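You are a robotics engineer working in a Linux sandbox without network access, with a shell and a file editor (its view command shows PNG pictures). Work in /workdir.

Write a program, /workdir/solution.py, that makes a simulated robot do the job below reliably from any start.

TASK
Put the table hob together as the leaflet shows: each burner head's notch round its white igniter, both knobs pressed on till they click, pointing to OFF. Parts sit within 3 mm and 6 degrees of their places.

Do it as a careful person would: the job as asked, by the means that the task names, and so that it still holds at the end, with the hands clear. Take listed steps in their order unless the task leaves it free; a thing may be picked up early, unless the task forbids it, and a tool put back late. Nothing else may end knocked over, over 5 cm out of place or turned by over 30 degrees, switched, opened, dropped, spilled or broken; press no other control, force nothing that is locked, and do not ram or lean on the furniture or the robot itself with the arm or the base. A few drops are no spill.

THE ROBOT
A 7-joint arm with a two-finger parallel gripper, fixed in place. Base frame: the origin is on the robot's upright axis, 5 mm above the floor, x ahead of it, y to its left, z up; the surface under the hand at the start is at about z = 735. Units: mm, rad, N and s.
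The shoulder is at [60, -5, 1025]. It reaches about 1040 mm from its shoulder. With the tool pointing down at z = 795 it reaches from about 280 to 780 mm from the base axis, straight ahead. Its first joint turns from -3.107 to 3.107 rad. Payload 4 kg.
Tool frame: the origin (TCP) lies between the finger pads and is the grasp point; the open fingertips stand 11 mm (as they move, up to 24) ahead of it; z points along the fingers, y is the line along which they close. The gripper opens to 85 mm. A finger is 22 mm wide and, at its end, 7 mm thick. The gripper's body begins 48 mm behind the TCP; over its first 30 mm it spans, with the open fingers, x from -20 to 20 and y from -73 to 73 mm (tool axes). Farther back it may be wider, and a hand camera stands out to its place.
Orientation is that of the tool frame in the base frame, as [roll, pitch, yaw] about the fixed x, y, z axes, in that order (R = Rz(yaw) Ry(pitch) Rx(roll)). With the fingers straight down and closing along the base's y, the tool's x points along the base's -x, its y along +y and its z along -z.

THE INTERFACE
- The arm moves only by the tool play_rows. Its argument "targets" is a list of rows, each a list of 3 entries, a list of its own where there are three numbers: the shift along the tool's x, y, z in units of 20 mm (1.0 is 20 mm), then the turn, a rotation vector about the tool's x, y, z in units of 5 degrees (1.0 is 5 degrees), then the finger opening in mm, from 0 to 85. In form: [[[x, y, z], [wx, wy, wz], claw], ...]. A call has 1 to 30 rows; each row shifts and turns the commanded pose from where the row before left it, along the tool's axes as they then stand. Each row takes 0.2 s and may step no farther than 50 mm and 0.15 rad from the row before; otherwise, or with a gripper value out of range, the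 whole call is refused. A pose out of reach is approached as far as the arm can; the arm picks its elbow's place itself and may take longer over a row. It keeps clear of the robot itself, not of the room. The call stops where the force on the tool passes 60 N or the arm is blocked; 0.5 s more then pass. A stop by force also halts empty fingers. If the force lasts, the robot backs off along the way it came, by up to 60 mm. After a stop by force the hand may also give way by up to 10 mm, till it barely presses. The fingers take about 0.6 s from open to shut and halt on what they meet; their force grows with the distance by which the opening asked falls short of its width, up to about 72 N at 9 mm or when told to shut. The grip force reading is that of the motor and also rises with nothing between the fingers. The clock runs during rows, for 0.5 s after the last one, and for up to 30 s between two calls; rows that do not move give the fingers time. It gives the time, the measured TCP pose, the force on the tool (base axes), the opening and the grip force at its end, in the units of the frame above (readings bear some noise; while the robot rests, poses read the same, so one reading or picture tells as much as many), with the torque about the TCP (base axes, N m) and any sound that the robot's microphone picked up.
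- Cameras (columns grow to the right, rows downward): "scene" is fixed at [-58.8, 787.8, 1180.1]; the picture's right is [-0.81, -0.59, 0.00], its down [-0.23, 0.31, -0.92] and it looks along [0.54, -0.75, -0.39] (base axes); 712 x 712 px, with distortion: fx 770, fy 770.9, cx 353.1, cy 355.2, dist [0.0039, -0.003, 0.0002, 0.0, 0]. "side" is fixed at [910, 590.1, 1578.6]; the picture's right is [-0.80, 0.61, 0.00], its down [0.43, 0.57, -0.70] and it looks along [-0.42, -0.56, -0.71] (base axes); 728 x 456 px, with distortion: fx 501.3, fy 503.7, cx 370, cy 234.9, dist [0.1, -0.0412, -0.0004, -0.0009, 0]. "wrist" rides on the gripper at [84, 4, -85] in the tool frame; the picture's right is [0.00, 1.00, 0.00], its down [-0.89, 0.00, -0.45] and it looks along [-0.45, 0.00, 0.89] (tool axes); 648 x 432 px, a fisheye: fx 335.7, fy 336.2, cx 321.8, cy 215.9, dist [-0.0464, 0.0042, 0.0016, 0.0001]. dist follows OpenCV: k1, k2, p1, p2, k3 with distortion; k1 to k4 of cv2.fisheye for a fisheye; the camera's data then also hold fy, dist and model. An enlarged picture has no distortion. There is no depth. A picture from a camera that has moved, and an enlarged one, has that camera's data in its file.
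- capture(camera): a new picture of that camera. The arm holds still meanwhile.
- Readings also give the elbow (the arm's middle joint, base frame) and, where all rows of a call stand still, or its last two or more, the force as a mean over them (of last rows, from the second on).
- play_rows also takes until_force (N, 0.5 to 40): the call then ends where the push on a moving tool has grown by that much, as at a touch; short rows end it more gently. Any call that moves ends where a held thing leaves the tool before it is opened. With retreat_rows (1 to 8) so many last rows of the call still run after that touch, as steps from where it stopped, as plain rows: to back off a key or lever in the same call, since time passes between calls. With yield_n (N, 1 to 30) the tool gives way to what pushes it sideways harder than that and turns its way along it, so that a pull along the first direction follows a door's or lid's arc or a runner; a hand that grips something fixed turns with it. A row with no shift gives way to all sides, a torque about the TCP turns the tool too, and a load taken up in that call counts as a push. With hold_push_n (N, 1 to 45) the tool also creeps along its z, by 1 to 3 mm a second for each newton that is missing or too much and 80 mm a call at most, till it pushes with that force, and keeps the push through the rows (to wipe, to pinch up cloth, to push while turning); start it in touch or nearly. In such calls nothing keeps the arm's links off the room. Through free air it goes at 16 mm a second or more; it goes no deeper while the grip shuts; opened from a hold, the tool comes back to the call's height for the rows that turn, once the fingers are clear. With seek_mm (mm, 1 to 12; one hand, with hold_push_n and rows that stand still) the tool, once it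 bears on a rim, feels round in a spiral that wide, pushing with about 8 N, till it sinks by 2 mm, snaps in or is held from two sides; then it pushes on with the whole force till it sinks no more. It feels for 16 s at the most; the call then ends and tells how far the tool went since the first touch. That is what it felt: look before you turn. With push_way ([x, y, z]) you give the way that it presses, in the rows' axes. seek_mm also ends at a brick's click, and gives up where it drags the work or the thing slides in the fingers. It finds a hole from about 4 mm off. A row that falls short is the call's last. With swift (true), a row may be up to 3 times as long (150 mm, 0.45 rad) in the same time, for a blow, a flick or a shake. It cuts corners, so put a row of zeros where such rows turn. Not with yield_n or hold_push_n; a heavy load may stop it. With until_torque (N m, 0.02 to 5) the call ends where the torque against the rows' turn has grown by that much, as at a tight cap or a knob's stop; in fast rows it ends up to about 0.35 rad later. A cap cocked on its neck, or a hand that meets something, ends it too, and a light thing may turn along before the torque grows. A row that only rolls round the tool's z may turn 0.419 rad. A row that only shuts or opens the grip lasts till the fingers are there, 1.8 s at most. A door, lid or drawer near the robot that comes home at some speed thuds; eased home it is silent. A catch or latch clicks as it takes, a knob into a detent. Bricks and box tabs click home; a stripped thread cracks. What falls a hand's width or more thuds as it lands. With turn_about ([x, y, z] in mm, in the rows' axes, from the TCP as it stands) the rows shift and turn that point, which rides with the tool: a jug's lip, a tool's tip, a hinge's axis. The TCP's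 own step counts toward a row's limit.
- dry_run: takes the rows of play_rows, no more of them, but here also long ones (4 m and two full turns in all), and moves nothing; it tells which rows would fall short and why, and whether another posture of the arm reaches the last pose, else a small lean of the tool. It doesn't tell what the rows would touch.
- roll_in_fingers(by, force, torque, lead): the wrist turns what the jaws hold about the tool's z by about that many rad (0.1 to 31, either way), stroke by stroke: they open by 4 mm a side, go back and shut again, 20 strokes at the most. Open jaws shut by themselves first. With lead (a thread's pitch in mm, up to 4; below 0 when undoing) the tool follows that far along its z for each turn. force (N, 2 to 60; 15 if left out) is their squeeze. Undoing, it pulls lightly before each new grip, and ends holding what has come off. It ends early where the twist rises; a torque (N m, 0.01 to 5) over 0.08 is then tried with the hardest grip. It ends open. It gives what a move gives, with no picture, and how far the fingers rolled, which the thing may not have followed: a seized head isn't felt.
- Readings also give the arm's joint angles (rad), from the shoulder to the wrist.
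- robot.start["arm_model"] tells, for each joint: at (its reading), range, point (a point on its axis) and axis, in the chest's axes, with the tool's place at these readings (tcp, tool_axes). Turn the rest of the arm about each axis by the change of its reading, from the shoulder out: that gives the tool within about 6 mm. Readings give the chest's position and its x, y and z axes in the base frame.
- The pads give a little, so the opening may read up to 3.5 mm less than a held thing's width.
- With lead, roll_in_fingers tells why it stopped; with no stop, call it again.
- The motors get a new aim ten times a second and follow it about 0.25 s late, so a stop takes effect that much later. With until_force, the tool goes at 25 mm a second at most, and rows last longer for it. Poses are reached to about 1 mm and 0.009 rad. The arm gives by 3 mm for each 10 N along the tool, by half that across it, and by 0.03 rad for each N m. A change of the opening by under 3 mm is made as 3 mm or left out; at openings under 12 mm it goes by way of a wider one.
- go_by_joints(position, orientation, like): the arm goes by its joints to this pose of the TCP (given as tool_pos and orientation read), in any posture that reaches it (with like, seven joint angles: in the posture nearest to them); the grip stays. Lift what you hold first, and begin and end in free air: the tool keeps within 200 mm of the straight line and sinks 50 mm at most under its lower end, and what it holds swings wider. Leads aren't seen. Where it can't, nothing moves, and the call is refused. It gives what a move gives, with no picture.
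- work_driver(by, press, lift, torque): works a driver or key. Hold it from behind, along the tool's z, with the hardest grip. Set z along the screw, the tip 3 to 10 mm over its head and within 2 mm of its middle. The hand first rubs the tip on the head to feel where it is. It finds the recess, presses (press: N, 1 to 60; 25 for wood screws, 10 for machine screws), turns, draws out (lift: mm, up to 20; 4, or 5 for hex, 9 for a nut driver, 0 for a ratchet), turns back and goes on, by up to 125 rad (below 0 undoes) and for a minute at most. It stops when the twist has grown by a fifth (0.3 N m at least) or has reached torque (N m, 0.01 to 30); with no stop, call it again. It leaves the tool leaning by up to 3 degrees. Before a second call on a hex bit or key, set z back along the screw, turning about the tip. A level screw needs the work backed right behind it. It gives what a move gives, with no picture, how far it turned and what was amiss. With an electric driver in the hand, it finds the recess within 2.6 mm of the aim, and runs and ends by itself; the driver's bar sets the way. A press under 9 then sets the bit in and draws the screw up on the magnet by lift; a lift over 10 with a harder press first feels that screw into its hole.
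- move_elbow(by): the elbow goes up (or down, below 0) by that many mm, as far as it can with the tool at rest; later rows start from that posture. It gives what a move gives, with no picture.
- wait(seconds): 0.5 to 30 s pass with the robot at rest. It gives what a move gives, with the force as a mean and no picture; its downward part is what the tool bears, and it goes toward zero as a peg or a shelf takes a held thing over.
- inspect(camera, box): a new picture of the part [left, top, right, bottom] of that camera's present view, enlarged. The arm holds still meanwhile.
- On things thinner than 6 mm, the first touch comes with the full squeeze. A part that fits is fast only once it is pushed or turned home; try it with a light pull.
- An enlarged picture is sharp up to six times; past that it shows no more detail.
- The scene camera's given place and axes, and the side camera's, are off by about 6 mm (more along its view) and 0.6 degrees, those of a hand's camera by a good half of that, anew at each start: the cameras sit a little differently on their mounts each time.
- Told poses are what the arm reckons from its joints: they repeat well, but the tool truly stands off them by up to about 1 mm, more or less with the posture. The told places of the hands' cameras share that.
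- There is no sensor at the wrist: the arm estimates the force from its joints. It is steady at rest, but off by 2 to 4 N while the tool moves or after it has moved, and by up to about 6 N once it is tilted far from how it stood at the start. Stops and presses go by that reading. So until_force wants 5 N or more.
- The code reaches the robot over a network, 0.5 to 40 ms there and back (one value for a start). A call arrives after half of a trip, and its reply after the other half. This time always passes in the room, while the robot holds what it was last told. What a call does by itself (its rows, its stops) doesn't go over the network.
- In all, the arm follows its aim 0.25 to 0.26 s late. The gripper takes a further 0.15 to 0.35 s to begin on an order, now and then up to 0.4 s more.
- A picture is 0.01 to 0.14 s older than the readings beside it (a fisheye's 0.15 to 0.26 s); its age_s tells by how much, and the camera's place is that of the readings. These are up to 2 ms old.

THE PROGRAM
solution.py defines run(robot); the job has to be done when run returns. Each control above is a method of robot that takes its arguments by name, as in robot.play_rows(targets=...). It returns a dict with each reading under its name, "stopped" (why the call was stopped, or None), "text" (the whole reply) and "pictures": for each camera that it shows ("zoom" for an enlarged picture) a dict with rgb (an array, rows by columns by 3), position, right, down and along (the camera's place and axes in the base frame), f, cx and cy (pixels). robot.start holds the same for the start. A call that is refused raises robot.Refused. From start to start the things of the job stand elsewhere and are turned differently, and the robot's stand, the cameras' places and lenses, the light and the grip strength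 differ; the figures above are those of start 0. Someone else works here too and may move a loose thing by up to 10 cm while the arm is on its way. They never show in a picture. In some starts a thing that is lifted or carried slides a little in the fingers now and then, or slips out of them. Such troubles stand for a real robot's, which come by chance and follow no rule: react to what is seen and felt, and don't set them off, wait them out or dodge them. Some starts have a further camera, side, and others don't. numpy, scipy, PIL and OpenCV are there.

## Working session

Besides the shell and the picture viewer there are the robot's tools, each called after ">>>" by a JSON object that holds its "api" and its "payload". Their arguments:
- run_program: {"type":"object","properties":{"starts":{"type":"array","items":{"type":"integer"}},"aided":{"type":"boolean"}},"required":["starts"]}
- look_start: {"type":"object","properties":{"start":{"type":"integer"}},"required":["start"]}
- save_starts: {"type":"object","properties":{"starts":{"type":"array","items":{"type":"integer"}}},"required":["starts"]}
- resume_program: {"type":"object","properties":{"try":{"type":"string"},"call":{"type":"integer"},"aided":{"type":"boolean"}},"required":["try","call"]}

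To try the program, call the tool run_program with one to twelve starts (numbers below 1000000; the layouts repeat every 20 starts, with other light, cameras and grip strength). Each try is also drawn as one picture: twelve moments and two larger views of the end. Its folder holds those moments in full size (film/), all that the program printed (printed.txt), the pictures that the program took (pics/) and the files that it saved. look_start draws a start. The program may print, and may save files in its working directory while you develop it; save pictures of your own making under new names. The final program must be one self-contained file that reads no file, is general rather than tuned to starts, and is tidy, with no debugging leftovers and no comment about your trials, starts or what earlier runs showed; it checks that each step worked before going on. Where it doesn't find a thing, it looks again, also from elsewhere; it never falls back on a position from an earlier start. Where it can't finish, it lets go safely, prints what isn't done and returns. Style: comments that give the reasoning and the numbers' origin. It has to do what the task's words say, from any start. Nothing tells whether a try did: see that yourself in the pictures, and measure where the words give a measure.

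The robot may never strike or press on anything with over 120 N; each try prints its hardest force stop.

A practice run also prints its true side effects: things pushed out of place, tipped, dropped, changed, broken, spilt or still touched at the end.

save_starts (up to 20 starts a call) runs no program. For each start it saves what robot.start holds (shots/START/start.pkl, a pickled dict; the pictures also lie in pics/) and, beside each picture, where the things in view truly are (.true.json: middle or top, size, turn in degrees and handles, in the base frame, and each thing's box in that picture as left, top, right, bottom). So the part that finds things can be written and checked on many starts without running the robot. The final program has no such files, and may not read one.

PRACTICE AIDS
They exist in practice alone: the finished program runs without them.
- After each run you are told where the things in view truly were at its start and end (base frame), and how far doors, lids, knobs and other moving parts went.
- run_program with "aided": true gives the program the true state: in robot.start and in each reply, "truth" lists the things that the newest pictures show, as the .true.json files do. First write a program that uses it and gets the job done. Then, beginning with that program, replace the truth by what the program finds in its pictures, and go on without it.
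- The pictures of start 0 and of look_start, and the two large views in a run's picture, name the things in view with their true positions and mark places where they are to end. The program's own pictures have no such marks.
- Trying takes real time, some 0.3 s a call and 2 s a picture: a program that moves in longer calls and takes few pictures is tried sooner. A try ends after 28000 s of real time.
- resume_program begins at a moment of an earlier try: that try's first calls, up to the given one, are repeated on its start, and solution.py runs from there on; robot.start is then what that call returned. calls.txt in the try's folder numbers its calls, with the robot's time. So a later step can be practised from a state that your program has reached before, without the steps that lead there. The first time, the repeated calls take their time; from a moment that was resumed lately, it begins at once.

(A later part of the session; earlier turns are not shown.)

View /workdir/pics/all_scene1.jpg

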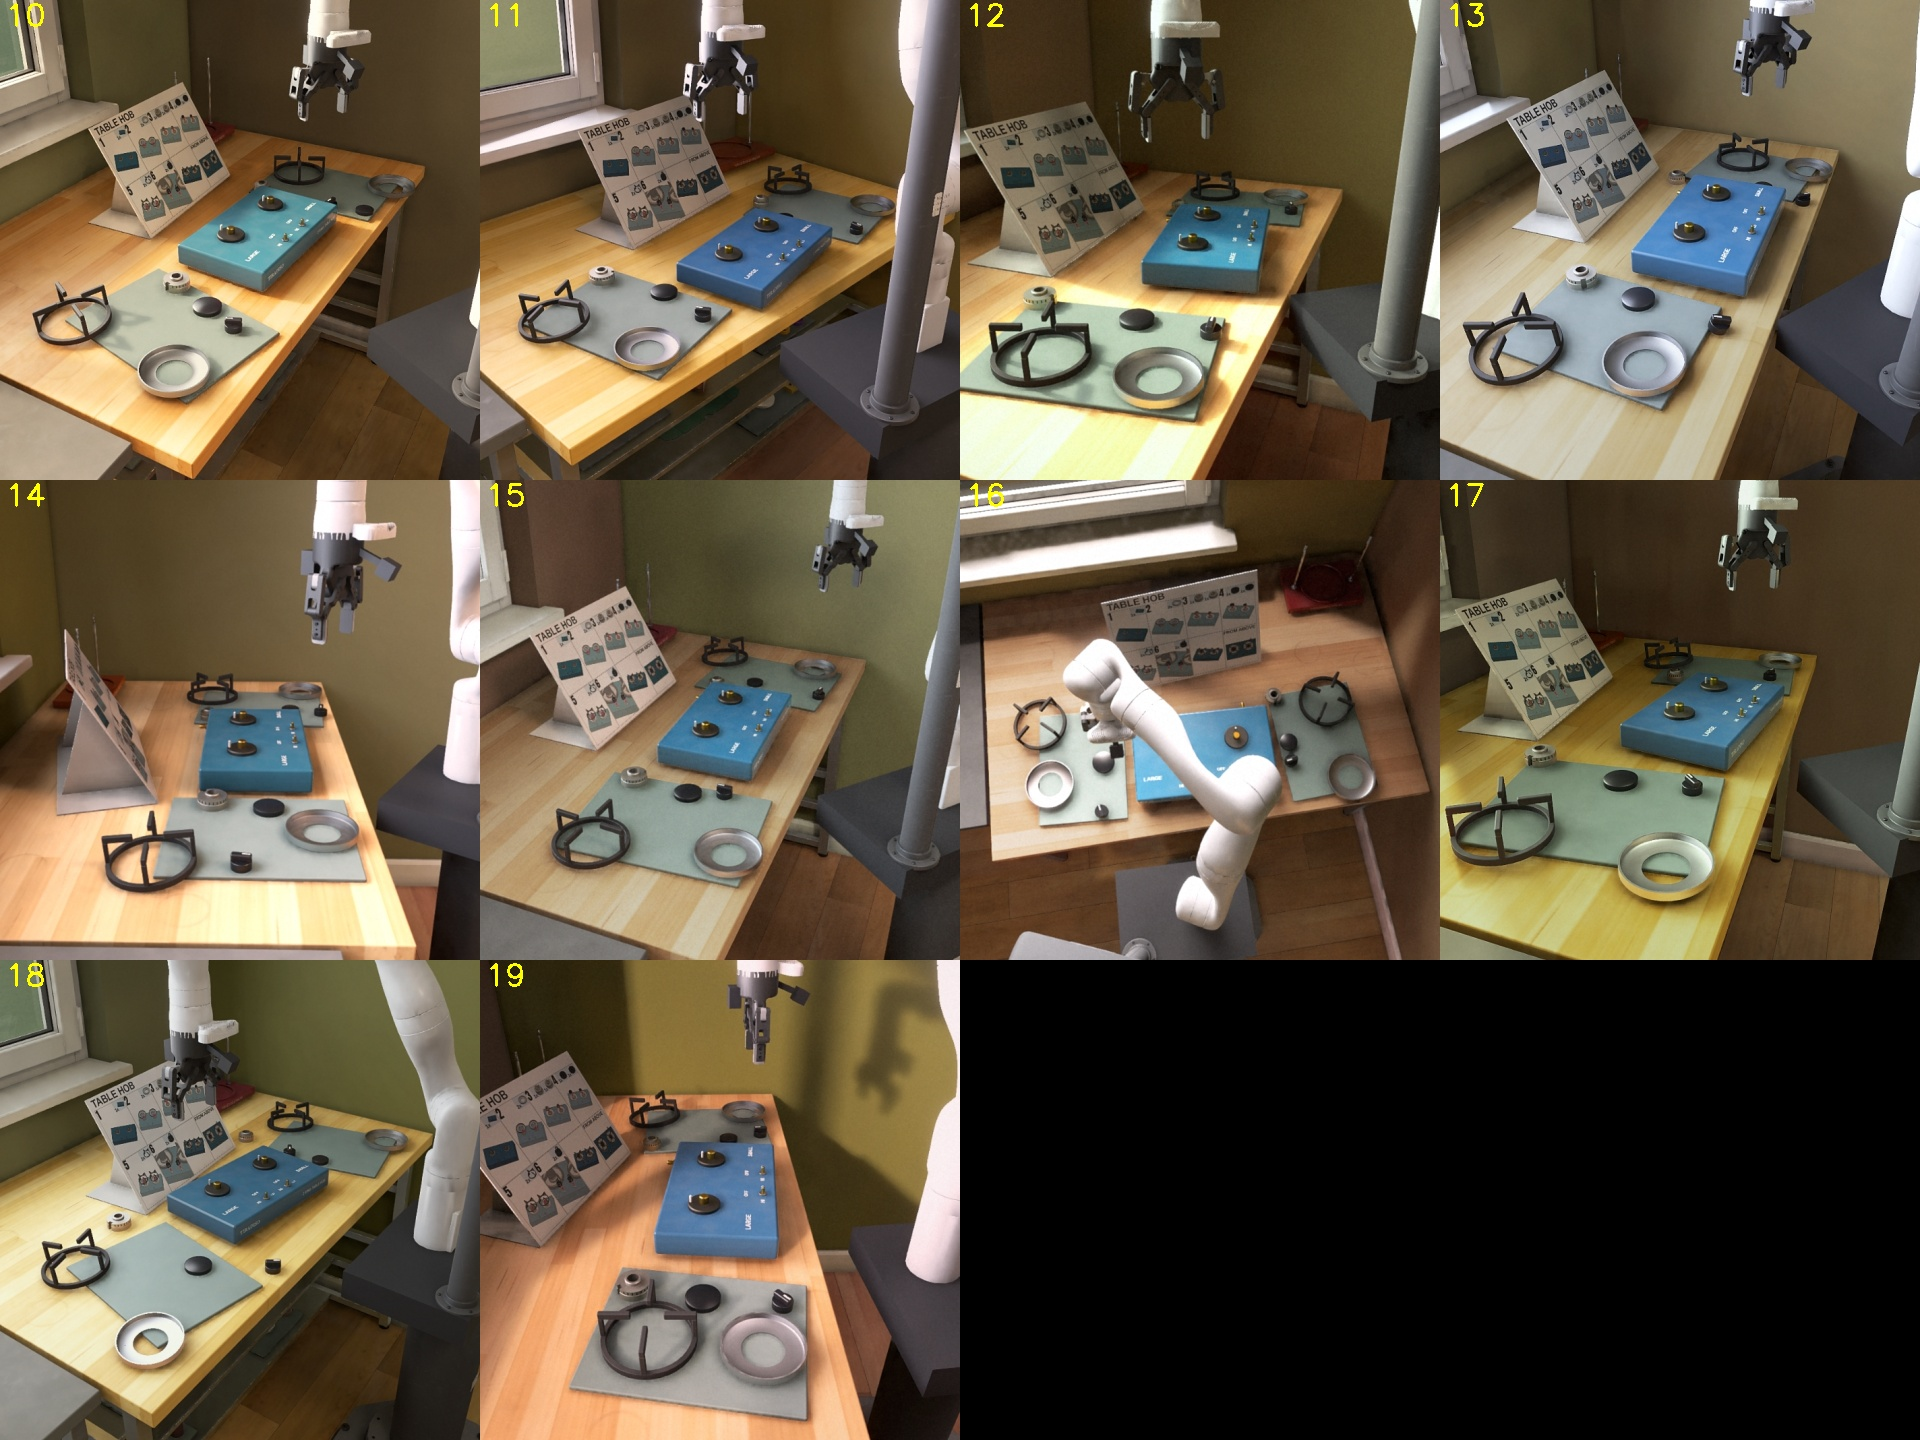

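```bash
mkdir -p /workdir/dev; cd /workdir; cat > dev/base.py <<'E'
import numpy as np, cv2, pickle
from scipy.spatial.transform import Rotation as Rot

def down(yaw):
    """tool down, camera side (tool x) toward yaw+pi"""
    c,s=np.cos(yaw),np.sin(yaw)
    return np.array([[-c,-s,0],[-s,c,0],[0,0,-1.0]])

def project(pic,P):
    d=np.asarray(P,float)-pic['position']
    x,y,z=d@pic['right'],d@pic['down'],d@pic['along']
    fy=pic.get('fy',pic['f'])
    if pic.get('model')=='fisheye':
        r=np.hypot(x,y);t=np.arctan2(r,z);k=pic['dist']
        td=t*(1+k[0]*t**2+k[1]*t**4+k[2]*t**6+k[3]*t**8)/np.maximum(r,1e-9)
        a,b=x*td,y*td
    else:
        a,b=x/z,y/z
        if pic.get('model')=='radial':
            k=pic['dist'];r2=a*a+b*b;g=1+k[0]*r2+k[1]*r2*r2+k[4]*r2**3
            a,b=a*g+2*k[2]*a*b+k[3]*(r2+2*a*a),b*g+k[2]*(r2+2*b*b)+2*k[3]*a*b
    return np.stack([pic['f']*a+pic['cx'],fy*b+pic['cy']],-1)

class Arm:
    def __init__(s,robot):
        s.r=robot; s.take(robot.start); s.p=s.mp.copy(); s.R=s.mR.copy()
    def take(s,r):
        s.last=r
        s.mp=np.array(r['tool_pos']); s.mR=Rot.from_euler('xyz',r['orientation']).as_matrix()
        return r
    def rows(s,p,R,w=85,step=45,ang=0.14):
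        d=np.asarray(p)-s.p; rv=Rot.from_matrix(s.R.T@R).as_rotvec()
        n=max(1,int(np.ceil(max(np.linalg.norm(d)/step,np.linalg.norm(rv)/ang))))
        out=[];Rc=s.R
        for i in range(n):
            out.append([list(Rc.T@d/n/20),list(np.degrees(rv/n)/5),w]); Rc=Rc@Rot.from_rotvec(rv/n).as_matrix()
        return out
    def go(s,p,R,w=85,step=45,ang=.14,**k):
        rows=s.rows(p,R,w,step,ang)
        for i in range(0,len(rows),30):
            r=s.take(s.r.play_rows(targets=rows[i:i+30],**k))
            if r['stopped']: print('STOP',r['text']); s.p=s.mp.copy(); s.R=s.mR.copy(); return r
        s.p=np.array(p,float);s.R=R
        return r
    def zoom(s,P,half,pic=None):
        pic=pic or s.r.capture(camera='wrist')['pictures']['wrist']
        u,v=project(pic,P)
        return s.r.inspect(camera='wrist',box=[int(max(u-half,0)),int(max(v-half,0)),int(min(u+half,647)),int(min(v+half,431))])
E
cat dev/base.py > solution.py; cat >> solution.py <<'E'
def run(robot):
    a=Arm(robot)
    T=robot.start['truth']; print(T)
    r=robot.inspect(camera='scene',box=[50,140,340,400]); print(r['text'], {k:v for k,v in r['pictures']['zoom'].items() if k!='rgb'},r['pictures']['zoom']['rgb'].shape, r.keys())
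    hob=[t for t in T if t['name']=='table hob'][0]
    yaw=np.radians(hob['yaw']+90)
    f=np.array([np.cos(yaw),np.sin(yaw),0])
    c=np.array(hob['centre'])
    R=down(yaw)@Rot.from_euler('y',-0.6).as_matrix()
    r=a.go(c+f*60+[0,0,260],R); print(r['text'],r.keys(),r['pictures'].keys())
    r=robot.capture(camera='wrist'); print(r['text'])
    r=robot.inspect(camera='wrist',box=[130,0,520,300]); print(r['text'], {k:v for k,v in r['pictures']['zoom'].items() if k!='rgb'},r['pictures']['zoom']['rgb'].shape)
    r=a.go(c+f*84+[0,0,180],down(yaw)); print(r['text'])
    robot.capture(camera='wrist')
    r=robot.inspect(camera='wrist',box=[100,0,550,220]); print(r['text'], {k:v for k,v in r['pictures']['zoom'].items() if k!='rgb'},r['pictures']['zoom']['rgb'].shape)
    print(robot.dry_run(targets=[[[-30,0,0],[0,0,0],85]]))
E
```

```text
(no output)
```

>>> {"api": "run_program", "payload": {"starts": [0], "aided": true}}

```text
start 0: the program ran to its end; ended at 5 s after 8 calls; force stops 0; side effects: none; picture: runs/002_start0/film.png
truly, at the start (base frame, mm): table hob middle [451.0, -24.0, 773.0], turned -74.0 degrees; drip dish middle [341.0, 349.0, 751.0], turned 176.0 degrees; large burner head middle [529.0, 224.0, 756.0], turned -141.0 degrees; large burner cap middle [461.0, 237.0, 749.0], turned 108.0 degrees; pan support middle [536.0, 404.0, 770.0], turned -132.0 degrees; drip dish middle [388.0, -435.0, 751.0], turned 163.0 degrees; small burner head middle [733.0, -307.0, 747.0], turned -117.0 degrees; small burner cap middle [473.0, -300.0, 749.0], turned 91.0 degrees; pan support middle [563.0, -433.0, 770.0], turned 125.0 degrees; hob knob middle [321.0, 184.0, 755.0], turned 147.0 degrees; hob knob middle [367.0, -292.0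, 755.0], turned 54.0 degrees; parts board middle [456.0, 302.0, 739.0], turned -86.0 degrees
truly, at the end (base frame, mm): table hob middle [451.0, -24.0, 773.0], turned -74.0 degrees; drip dish middle [341.0, 349.0, 751.0], turned 176.0 degrees; large burner head middle [529.0, 224.0, 756.0], turned -141.0 degrees; large burner cap middle [461.0, 237.0, 749.0], turned 108.0 degrees; pan support middle [536.0, 404.0, 770.0], turned -132.0 degrees; drip dish middle [388.0, -435.0, 751.0], turned 163.0 degrees; small burner head middle [733.0, -307.0, 747.0], turned -117.0 degrees; small burner cap middle [473.0, -300.0, 749.0], turned 91.0 degrees; pan support middle [563.0, -433.0, 770.0], turned 125.0 degrees; hob knob middle [321.0, 184.0, 755.0], turned 147.0 degrees; hob knob middle [367.0, -292.0, 755.0], turned 54.0 degrees; table hob leaflet middle [806.0, -9.0, 865.0], turned -86.0 degrees; parts board middle [456.0, 302.0, 739.0], turned -86.0 degrees; parts board middle [492.0, -353.0, 739.0], turned -81.0 degrees
), 'along': array([ 0.4281,  0.1196, -0.8957]), 'f': 310.7, 'cx': 316.3, 'cy': 478.1, 'age_s': 0.203} (648, 648, 3)
{'stopped': None, 'text': 'would fall short: row 1 (row 1: joint 7 at its end (1 is at the shoulder); short by 388.0 mm and 0.0 rad; no clear posture reaches the last pose from here)', 'would fall short': 'row 1 (row 1: joint 7 at its end (1 is at the shoulder); short by 388.0 mm and 0.0 rad; no clear posture reaches the last pose from here)', 'truth': [{'name': 'table hob', 'centre': [451.0, -24.0, 773.0], 'size': [333.0, 222.0, 75.0], 'yaw': -74.0, 'tilt': 0, 'foot_top_z': [735.0, 810.0]}, {'name': 'drip dish', 'centre': [341.0, 349.0, 751.0], 'size': [113.0, 113.0, 14.0], 'yaw': 176.0, 'tilt': 0, 'foot_top_z': [744.0, 757.0]},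 {'name': 'large burner head', 'centre': [529.0, 224.0, 756.0], 'size': [50.0, 50.0, 25.0], 'yaw': -141.0, 'tilt': 0, 'foot_top_z': [744.0, 768.0]}, {'name': 'large burner cap', 'centre': [461.0, 237.0, 749.0], 'size': [54.0, 54.0, 11.0], 'yaw': 108.0, 'tilt': 0, 'foot_top_z': [744.0, 754.0]}, {'name': 'pan support', 'centre': [536.0, 404.0, 770.0], 'size': [130.0, 130.0, 53.0], 'yaw': -132.0, 'tilt': 0, 'foot_top_z': [744.0, 796.0]}, {'name': 'drip dish', 'centre': [388.0, -435.0, 751.0], 'size': [113.0, 113.0, 14.0], 'yaw': 163.0, 'tilt': 0, 'foot_top_z': [744.0, 757.0]}, {'name': 'small burner head', 'centre': [733.0, -307.0, 747.0], 'size': [39.0, 39.0, 25.0], 'yaw': -117.0, 'tilt': 0, 'foot_top_z': [735.0, 760.0]}, {'name': 'small burner cap', 'centre': [473.0, -300.0, 749.0], 'size': [43.0, 43.0, 11.0], 'yaw': 91.0, 'tilt': 0, 'foot_top_z': [744.0, 754.0]}, {'name': 'pan support', 'centre': [563.0, -433.0, 770.0], 'size': [130.0, 130.0, 53.0], 'yaw': 125.0, 'tilt': 0, 'foot_top_z': [744.0, 796.0]}, {'name': 'hob knob', 'centre': [321.0, 184.0, 755.0], 'size': [29.0, 31.0, 23.0], 'yaw': 147.0, 'tilt': 0, 'foot_top_z': [744.0, 767.0]}, {'name': 'hob knob', 'centre': [367.0, -292.0, 755.0], 'size': [29.0, 31.0, 23.0], 'yaw': 54.0, 'tilt': 0, 'foot_top_z': [744.0, 767.0]}, {'name': 'table hob leaflet', 'centre': [806.0, -9.0, 865.0], 'size': [410.0, 188.0, 259.0], 'yaw': -86.0, 'tilt': 0, 'foot_top_z': [735.0, 994.0]}, {'name': 'parts board', 'centre': [456.0, 302.0, 739.0], 'size': [249.0, 339.0, 8.0], 'yaw': -86.0, 'tilt': 0, 'foot_top_z': [735.0, 744.0]}, {'name': 'parts board', 'centre': [492.0, -353.0, 739.0], 'size': [249.0, 339.0, 8.0], 'yaw': -81.0, 'tilt': 0, 'foot_top_z': [735.0, 744.0]}], 'pictures': {}}
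```

```bash
cd /workdir; ls -R runs; cat runs/002_start0/calls.txt | cut -c1-200; cut -c1-900 runs/002_start0/printed.txt | tail -n +2 | head -n -1
```

```text
runs:
002_start0

runs/002_start0:
calls.txt
film
film.png
pics
printed.txt
solution.py

runs/002_start0/film:
00_0s.png
01_0s.png
02_0s.png
03_0s.png
04_0s.png
05_0s.png
06_5s.png
07_5s.png
08_5s.png
09_5s.png
10_5s.png
11_5s.png

runs/002_start0/pics:
000_scene.json
000_scene.png
000_side.json
000_side.png
000_wrist.json
000_wrist.png
001_zoom.json
001_zoom.png
003_wrist.json
003_wrist.png
004_zoom.json
004_zoom.png
006_wrist.json
006_wrist.png
007_zoom.json
007_zoom.png
1 0.1 s inspect
2 3.0 s play_rows
3 3.1 s capture
4 3.1 s inspect
5 4.7 s play_rows
6 4.7 s capture
7 4.7 s inspect
8 4.8 s dry_run
2.46 times; it has an f, cx and cy of its own {'position': array([ -58.8,  787.8, 1180.1]), 'right': array([-0.8098, -0.5867,  0.    ]), 'down': array([-0.2277,  0.3143, -0.9216]), 'along': array([ 0.5407, -0.7463, -0.3881]), 'f': 1891.5, 'cx': 744.0, 'cy': 564.9, 'age_s': 0.038} (712, 712, 3) dict_keys(['stopped', 'text', '2.46 times; it has an f, cx and cy of its own', 'truth', 'pictures'])
time_s: 3.0
tool_pos: [508.1, -7.4, 1033.3]
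orientation: [3.136, 0.604, -2.864]
ft_force: [-0.1, -3.0, 0.6]
wrist_torque: [0.34, 0.24, 0.43]
width: 85.2
finger_force: 0.0
joint angles: [-1.433, 0.391, -1.569, 2.037, 0.476, 0.539, 3.063]
elbow: [70.1, -154.9, 1415.9]
joints allow a turn about the tool's z of: [6.283, -0.698]
chest position: [0.0, -0.1, 1024.9]
chest axes: [[1.0, 0.0, 0.0], [0.0, 1.0, 0.0], [0.0, 0.0, 1.0]] dict_keys(['stopped', 'text', 'time_s', 'tool_pos', 'orientation', 'ft_force', 'wrist_torque', 'width', 'finger_force', 'joint angles', 'elbow', "joints allow a turn about the tool's z of", 'chest position', 'chest axes', 'truth', 'pictures']) dict_keys([])
taken
1.15 times; it has an f, cx and cy of its own {'position': array([ 393.7,  -36.5, 1057. ]), 'right': array([-0.2734,  0.9619, -0.003 ]), 'down': array([0.4616, 0.1339, 0.8769]), 'along': array([ 0.8439,  0.2385, -0.4805]), 'f': 386.4, 'cx': 316.2, 'cy': 446.5, 'age_s': 0.177} (648, 648, 3)
time_s: 4.7
tool_pos: [531.6, -0.9, 952.5]
orientation: [3.141, -0.005, -2.861]
ft_force: [0.3, -2.4, -0.6]
wrist_torque: [0.12, 0.1, 0.23]
width: 85.2
finger_force: 0.1
joint angles: [-0.614, 0.721, -1.087, 1.529, 0.651, 1.297, 2.869]
elbow: [277.9, -165.0, 1345.0]
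joints allow a turn about the tool's z of: [6.283, -0.524]
chest position: [0.0, -0.1, 1024.9]
chest axes: [[1.0, 0.0, 0.0], [0.0, 1.0, 0.0], [0.0, 0.0, 1.0]]
0.93 times; it has an f, cx and cy of its own {'position': array([ 450.4,  -20.5, 1039.7]), 'right': array([-0.28  ,  0.96  , -0.0056]), 'down': array([0.8593, 0.2532, 0.4445]), 'along': array([ 0.4281,  0.1196, -0.8957]), 'f': 310.7, 'cx': 316.3, 'cy': 478.1, 'age_s': 0.203} (648, 648, 3)
```

View /workdir/runs/002_start0/pics/004_zoom.png

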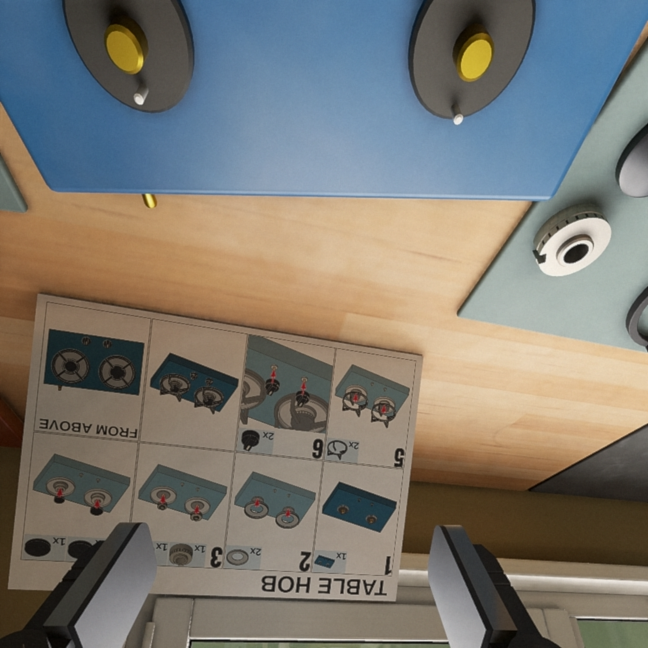

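View /workdir/runs/002_start0/pics/007_zoom.png

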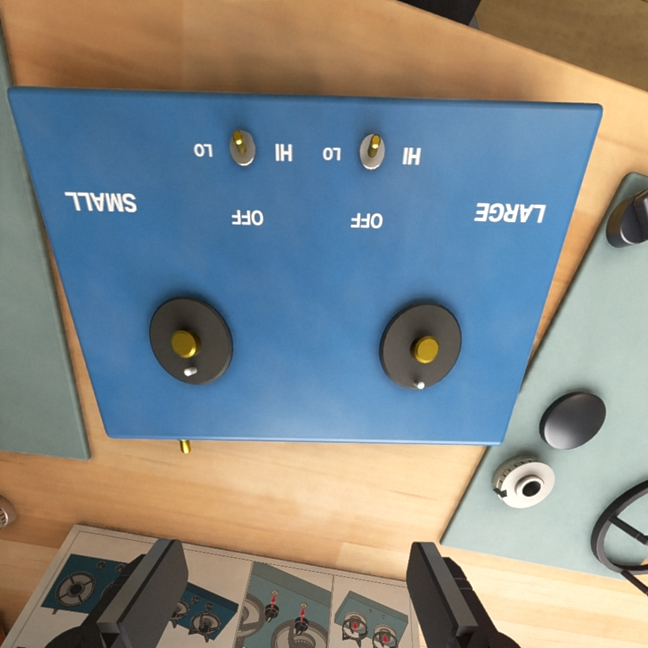

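View /workdir/runs/002_start0/film.png

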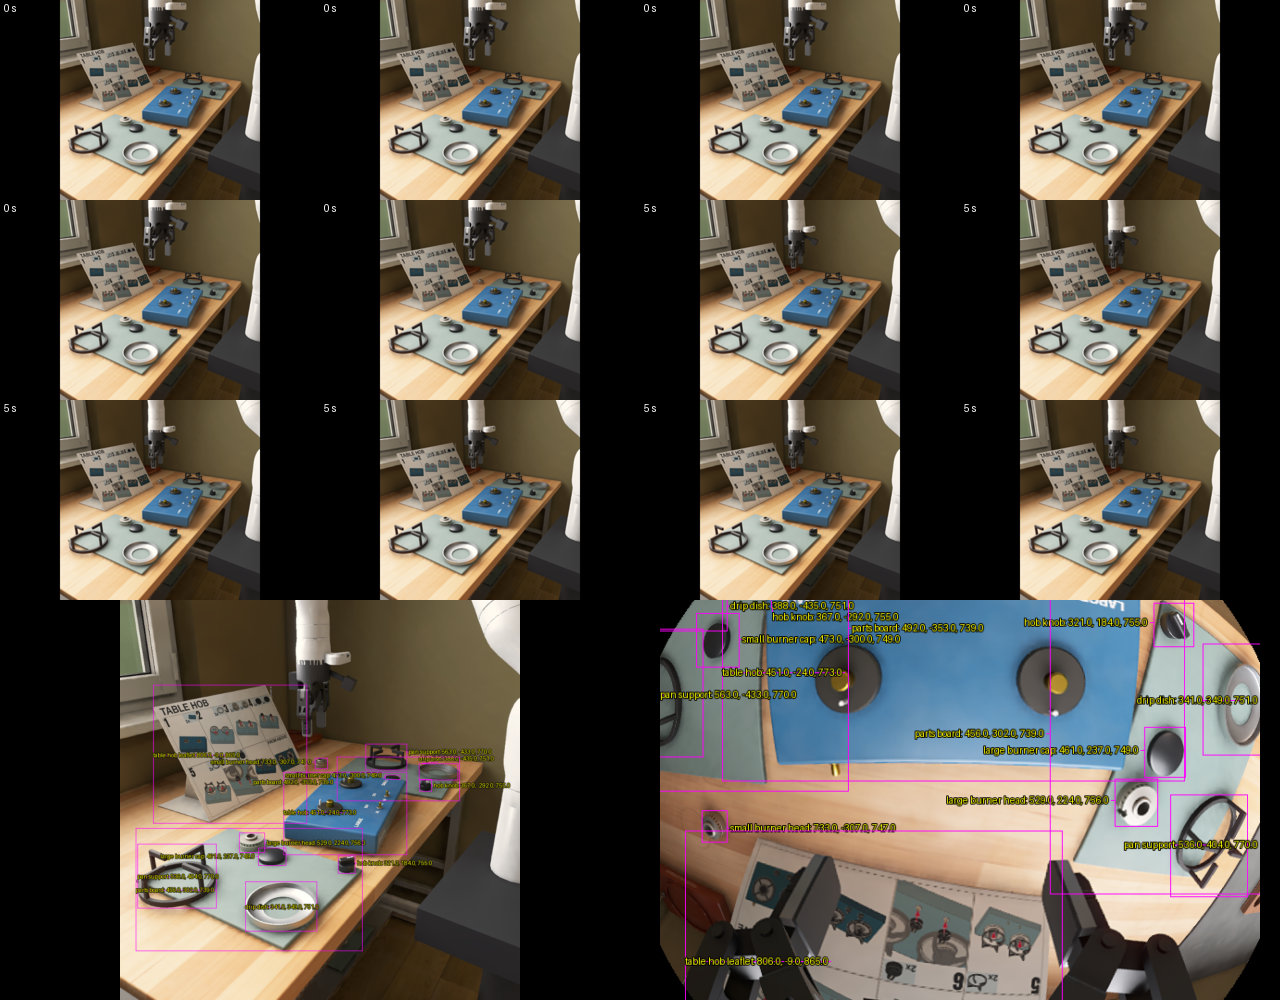

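```bash
cd /workdir; cat dev/base.py > solution.py; cat >> solution.py <<'E'
def run(robot):
    a=Arm(robot)
    T=robot.start['truth']
    hob=[t for t in T if t['name']=='table hob'][0]
    yaw=np.radians(hob['yaw']+90)
    f=np.array([np.cos(yaw),np.sin(yaw),0]); l=np.array([-f[1],f[0],0])
    c=np.array(hob['centre'])
    R=down(0.07)@Rot.from_euler('y',-0.75).as_matrix()
    r=a.go([560,-20,1060],R)
    out={}
    pic=robot.capture(camera='wrist')['pictures']['wrist']
    for i,(x,z) in enumerate([(810,905),(745,795)]):
        for j,y in enumerate([145,45,-55,-155]):
            out[f'leaf{i}{j}']=a.zoom([x-0.07*y,y-9,z],62,pic)['pictures']['zoom']
    def view(name,P,yaw,pitch,dist,rad):
        R=down(yaw)@Rot.from_euler('y',pitch).as_matrix()
        d=np.array([-0.2,0,0.98]);
        p=np.array(P)-R@(np.array([84,4,-85])+d*dist)
        up=a.p.copy(); up[2]=max(up[2],900); a.go(up,a.R)
        q=p.copy(); q[2]=max(q[2],900); a.go(q,R); r=a.go(p,R); print(name,p,r['tool_pos'],r['joint angles'])
        out[name]=a.zoom(P,rad/dist*335)['pictures']['zoom']
    for t,rad in [(T[1],70),(T[2],35),(T[3],35),(T[4],85),(T[9],24)]:
        for k,(dy,pitch) in enumerate([(0,0.2),(0.,-0.5),(1.3,-0.5)]):
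            view(t['name']+str(k),t['centre'],0.6+dy,pitch,230 if rad<60 else 260,rad)
    for nm,P,rad in [('lb',c+f*30+l*75+[0,0,20],40),('sb',c+f*30-l*75+[0,0,20],40),('sp',c-f*80+l*33+[0,0,20],28)]:
        for k,(dy,pitch) in enumerate([(0,0.2),(0.,-0.5),(1.3,-0.6)]):
            view(nm+str(k),P,0.3+dy,pitch,230,rad)
    pickle.dump(out,open('views.pkl','wb'))
E
```

```text
(no output)
```

>>> {"api": "run_program", "payload": {"starts": [0], "aided": true}}

```text
start 0: the program crashed; ended at 77 s after 105 calls; force stops 0; side effects: none; picture: runs/003_start0/film.png
truly, at the start (base frame, mm): table hob middle [451.0, -24.0, 773.0], turned -74.0 degrees; drip dish middle [341.0, 349.0, 751.0], turned 176.0 degrees; large burner head middle [529.0, 224.0, 756.0], turned -141.0 degrees; large burner cap middle [461.0, 237.0, 749.0], turned 108.0 degrees; pan support middle [536.0, 404.0, 770.0], turned -132.0 degrees; drip dish middle [388.0, -435.0, 751.0], turned 163.0 degrees; small burner head middle [733.0, -307.0, 747.0], turned -117.0 degrees; small burner cap middle [473.0, -300.0, 749.0], turned 91.0 degrees; pan support middle [563.0, -433.0, 770.0], turned 125.0 degrees; hob knob middle [321.0, 184.0, 755.0], turned 147.0 degrees; hob knob middle [367.0, -292.0, 755.0], turned 54.0 degrees; parts board middle [456.0, 302.0, 739.0], turned -86.0 degrees
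truly, at the end (base frame, mm): table hob middle [451.0, -24.0, 773.0], turned -74.0 degrees; drip dish middle [341.0, 349.0, 751.0], turned 176.0 degrees; large burner head middle [529.0, 224.0, 756.0], turned -141.0 degrees; large burner cap middle [461.0, 237.0, 749.0], turned 108.0 degrees; pan support middle [536.0, 404.0, 770.0], turned -132.0 degrees; drip dish middle [388.0, -435.0, 751.0], turned 163.0 degrees; small burner head middle [733.0, -307.0, 747.0], turned -117.0 degrees; small burner cap middle [473.0, -300.0, 749.0], turned 91.0 degrees; pan support middle [563.0, -433.0, 770.0], turned 125.0 degrees; hob knob middle [321.0, 184.0, 755.0], turned 147.0 degrees; hob knob middle [367.0, -292.0, 755.0], turned 54.0 degrees; parts board middle [456.0, 302.0, 739.0], turned -86.0 degrees
22752451 214.52158762 890.43076216] [441.6, 268.5, 890.7] [0.028, 0.918, -1.391, 2.047, 1.499, 1.361, 1.077]
large burner cap2 [475.76515124 206.15377131 890.43076216] [469.7, 239.0, 890.5] [-0.483, 1.459, -1.899, 1.984, 1.461, 1.337, 2.873]
pan support0 [591.984768   437.45472724 930.05788633] [657.3, 338.4, 924.3] [0.48, 1.302, -1.473, 0.026, 1.374, 1.897, 2.82]
pan support1 [494.24852668 370.58976704 934.35513624] [541.0, 314.6, 914.7] [-0.079, 1.054, -1.466, 1.892, 1.738, 1.293, 1.428]
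pan support2 [557.02423324 354.83282795 934.35513624] [582.2, 283.7, 916.0] [-0.396, 1.461, -1.862, 1.698, 1.538, 1.234, 3.054]
hob knob0 [377.01738621 217.47704255 885.05191296] [361.8, 291.0, 844.7] [-0.091, 1.196, -1.545, 1.854, 1.131, 1.333, 1.37]
hob knob1 [295.22752451 161.52158762 896.43076216] [263.2, 295.8, 846.9] [0.752, 0.733, -1.018, 2.347, 1.454, 1.225, 0.222]
hob knob2 [335.76515124 153.15377131 896.43076216] [271.3, 287.4, 847.7] [0.504, 1.08, -1.487, 2.531, 1.662, 1.662, 0.445]
lb0 [522.5736448   71.79131862 923.05191296] [261.6, 267.9, 851.2] [0.447, 0.983, -1.497, 2.532, 1.574, 1.524, 0.302]
lb1 [427.90083787  42.50558759 934.43076216] [260.7, 268.5, 850.9] [0.456, 0.991, -1.501, 2.531, 1.571, 1.538, 0.295]
lb2 [464.56238177   8.58792604 930.33353432] [261.8, 269.1, 852.3] [0.456, 0.99, -1.501, 2.527, 1.569, 1.539, 0.311]
sb0 [563.91924817 -72.39793577 923.05191296] [205.8, 175.8, 841.1] [-0.414, 0.789, -1.518, 2.532, 1.086, 0.695, 0.251]
Traceback (most recent call last):
  File "solution.py", line 75, in run
    view(nm+str(k),P,0.3+dy,pitch,230,rad)
    ~~~~^^^^^^^^^^^^^^^^^^^^^^^^^^^^^^^^^^
  File "solution.py", line 69, in view
    out[name]=a.zoom(P,rad/dist*335)['pictures']['zoom']
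              ~~~~~~^^^^^^^^^^^^^^^^
  File "solution.py", line 48, in zoom
    return s.r.inspect(camera='wrist',box=[int(max(u-half,0)),int(max(v-half,0)),int(min(u+half,647)),int(min(v+half,431))])
           ~~~~~~~~~~~^^^^^^^^^^^^^^^^^^^^^^^^^^^^^^^^^^^^^^^^^^^^^^^^^^^^^^^^^^^^^^^^^^^^^^^^^^^^^^^^^^^^^^^^^^^^^^^^^^^^^^
Refused: 474 is not a number from 0 to 432
```

```bash
cd /workdir; cut -c1-200 runs/003_start0/printed.txt | head -12; ls runs/003_start0/pics | grep zoom.png | tr '\n' ' '; python3 - <<'E'
import glob,cv2,numpy as np
fs=sorted(glob.glob('runs/003_start0/pics/*zoom.png'))
ims=[cv2.resize(cv2.imread(f)[::-1,::-1],(500,500),interpolation=cv2.INTER_AREA) for f in fs[:8]]
cv2.imwrite('pics/leaf.jpg',np.vstack([np.hstack(ims[:4]),np.hstack(ims[4:])]))
E
```

```text
drip dish0 [396.984768   382.45472724 911.05788633] [397.2, 382.7, 910.8] [0.394, 0.925, -0.951, 1.223, 0.602, 1.492, 2.459]
drip dish1 [299.24852668 315.58976704 915.35513624] [299.0, 315.8, 915.2] [0.358, 0.286, -0.888, 2.311, 1.229, 0.52, 1.497]
drip dish2 [362.02423324 299.83282795 915.35513624] [359.1, 300.3, 915.2] [0.042, 1.822, -2.529, 1.981, 1.482, 2.046, 3.06]
large burner head0 [585.01738621 257.47704255 886.05191296] [579.5, 246.8, 886.6] [0.073, 1.285, -1.482, 0.909, 1.201, 1.859, 2.691]
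large burner head1 [503.22752451 201.52158762 897.43076216] [494.6, 195.1, 897.7] [-0.497, 1.148, -1.689, 2.126, 1.611, 1.234, 1.951]
large burner head2 [543.76515124 193.15377131 897.43076216] [517.3, 189.2, 897.6] [-0.38, 1.777, -2.33, 1.861, 1.632, 1.855, 3.061]
large burner cap0 [517.01738621 270.47704255 879.05191296] [540.7, 267.1, 878.9] [-0.002, 1.299, -1.543, 1.093, 1.131, 1.761, 2.0]
large burner cap1 [435.22752451 214.52158762 890.43076216] [441.6, 268.5, 890.7] [0.028, 0.918, -1.391, 2.047, 1.499, 1.361, 1.077]
large burner cap2 [475.76515124 206.15377131 890.43076216] [469.7, 239.0, 890.5] [-0.483, 1.459, -1.899, 1.984, 1.461, 1.337, 2.873]
pan support0 [591.984768   437.45472724 930.05788633] [657.3, 338.4, 924.3] [0.48, 1.302, -1.473, 0.026, 1.374, 1.897, 2.82]
pan support1 [494.24852668 370.58976704 934.35513624] [541.0, 314.6, 914.7] [-0.079, 1.054, -1.466, 1.892, 1.738, 1.293, 1.428]
pan support2 [557.02423324 354.83282795 934.35513624] [582.2, 283.7, 916.0] [-0.396, 1.461, -1.862, 1.698, 1.538, 1.234, 3.054]
003_zoom.png 004_zoom.png 005_zoom.png 006_zoom.png 007_zoom.png 008_zoom.png 009_zoom.png 010_zoom.png 016_zoom.png 021_zoom.png 027_zoom.png 033_zoom.png 039_zoom.png 044_zoom.png 050_zoom.png 056_zoom.png 061_zoom.png 067_zoom.png 073_zoom.png 078_zoom.png 084_zoom.png 090_zoom.png 095_zoom.png 101_zoom.png 106_zoom.png 112_zoom.png 
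```

View /workdir/pics/leaf.jpg

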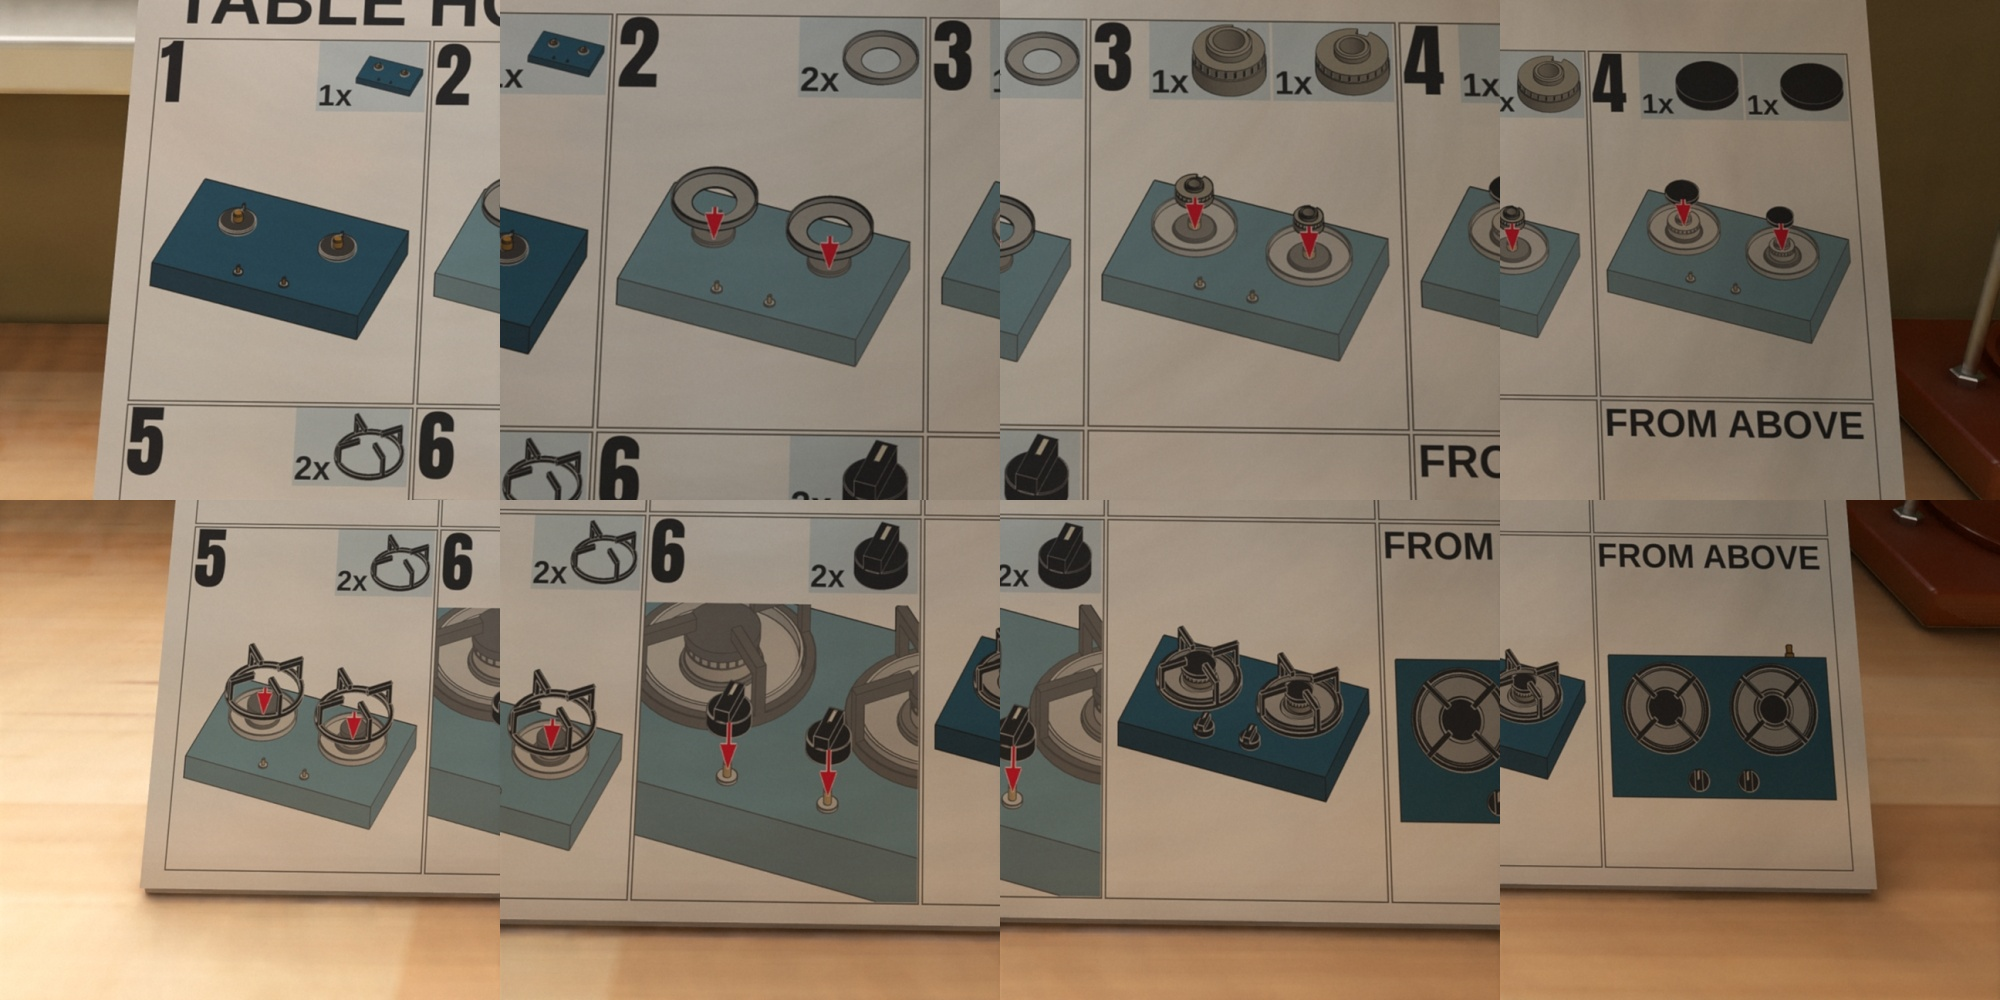

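```bash
cd /workdir; python3 - <<'E'
import glob,cv2,numpy as np
fs=sorted(glob.glob('runs/003_start0/pics/*zoom.png'))[8:]
ims=[cv2.resize(cv2.imread(f),(400,400),interpolation=cv2.INTER_AREA) for f in fs[:15]]
cv2.imwrite('pics/parts.jpg',np.vstack([np.hstack(ims[i::3]) for i in range(3)]))
E
```

```text
(no output)
```

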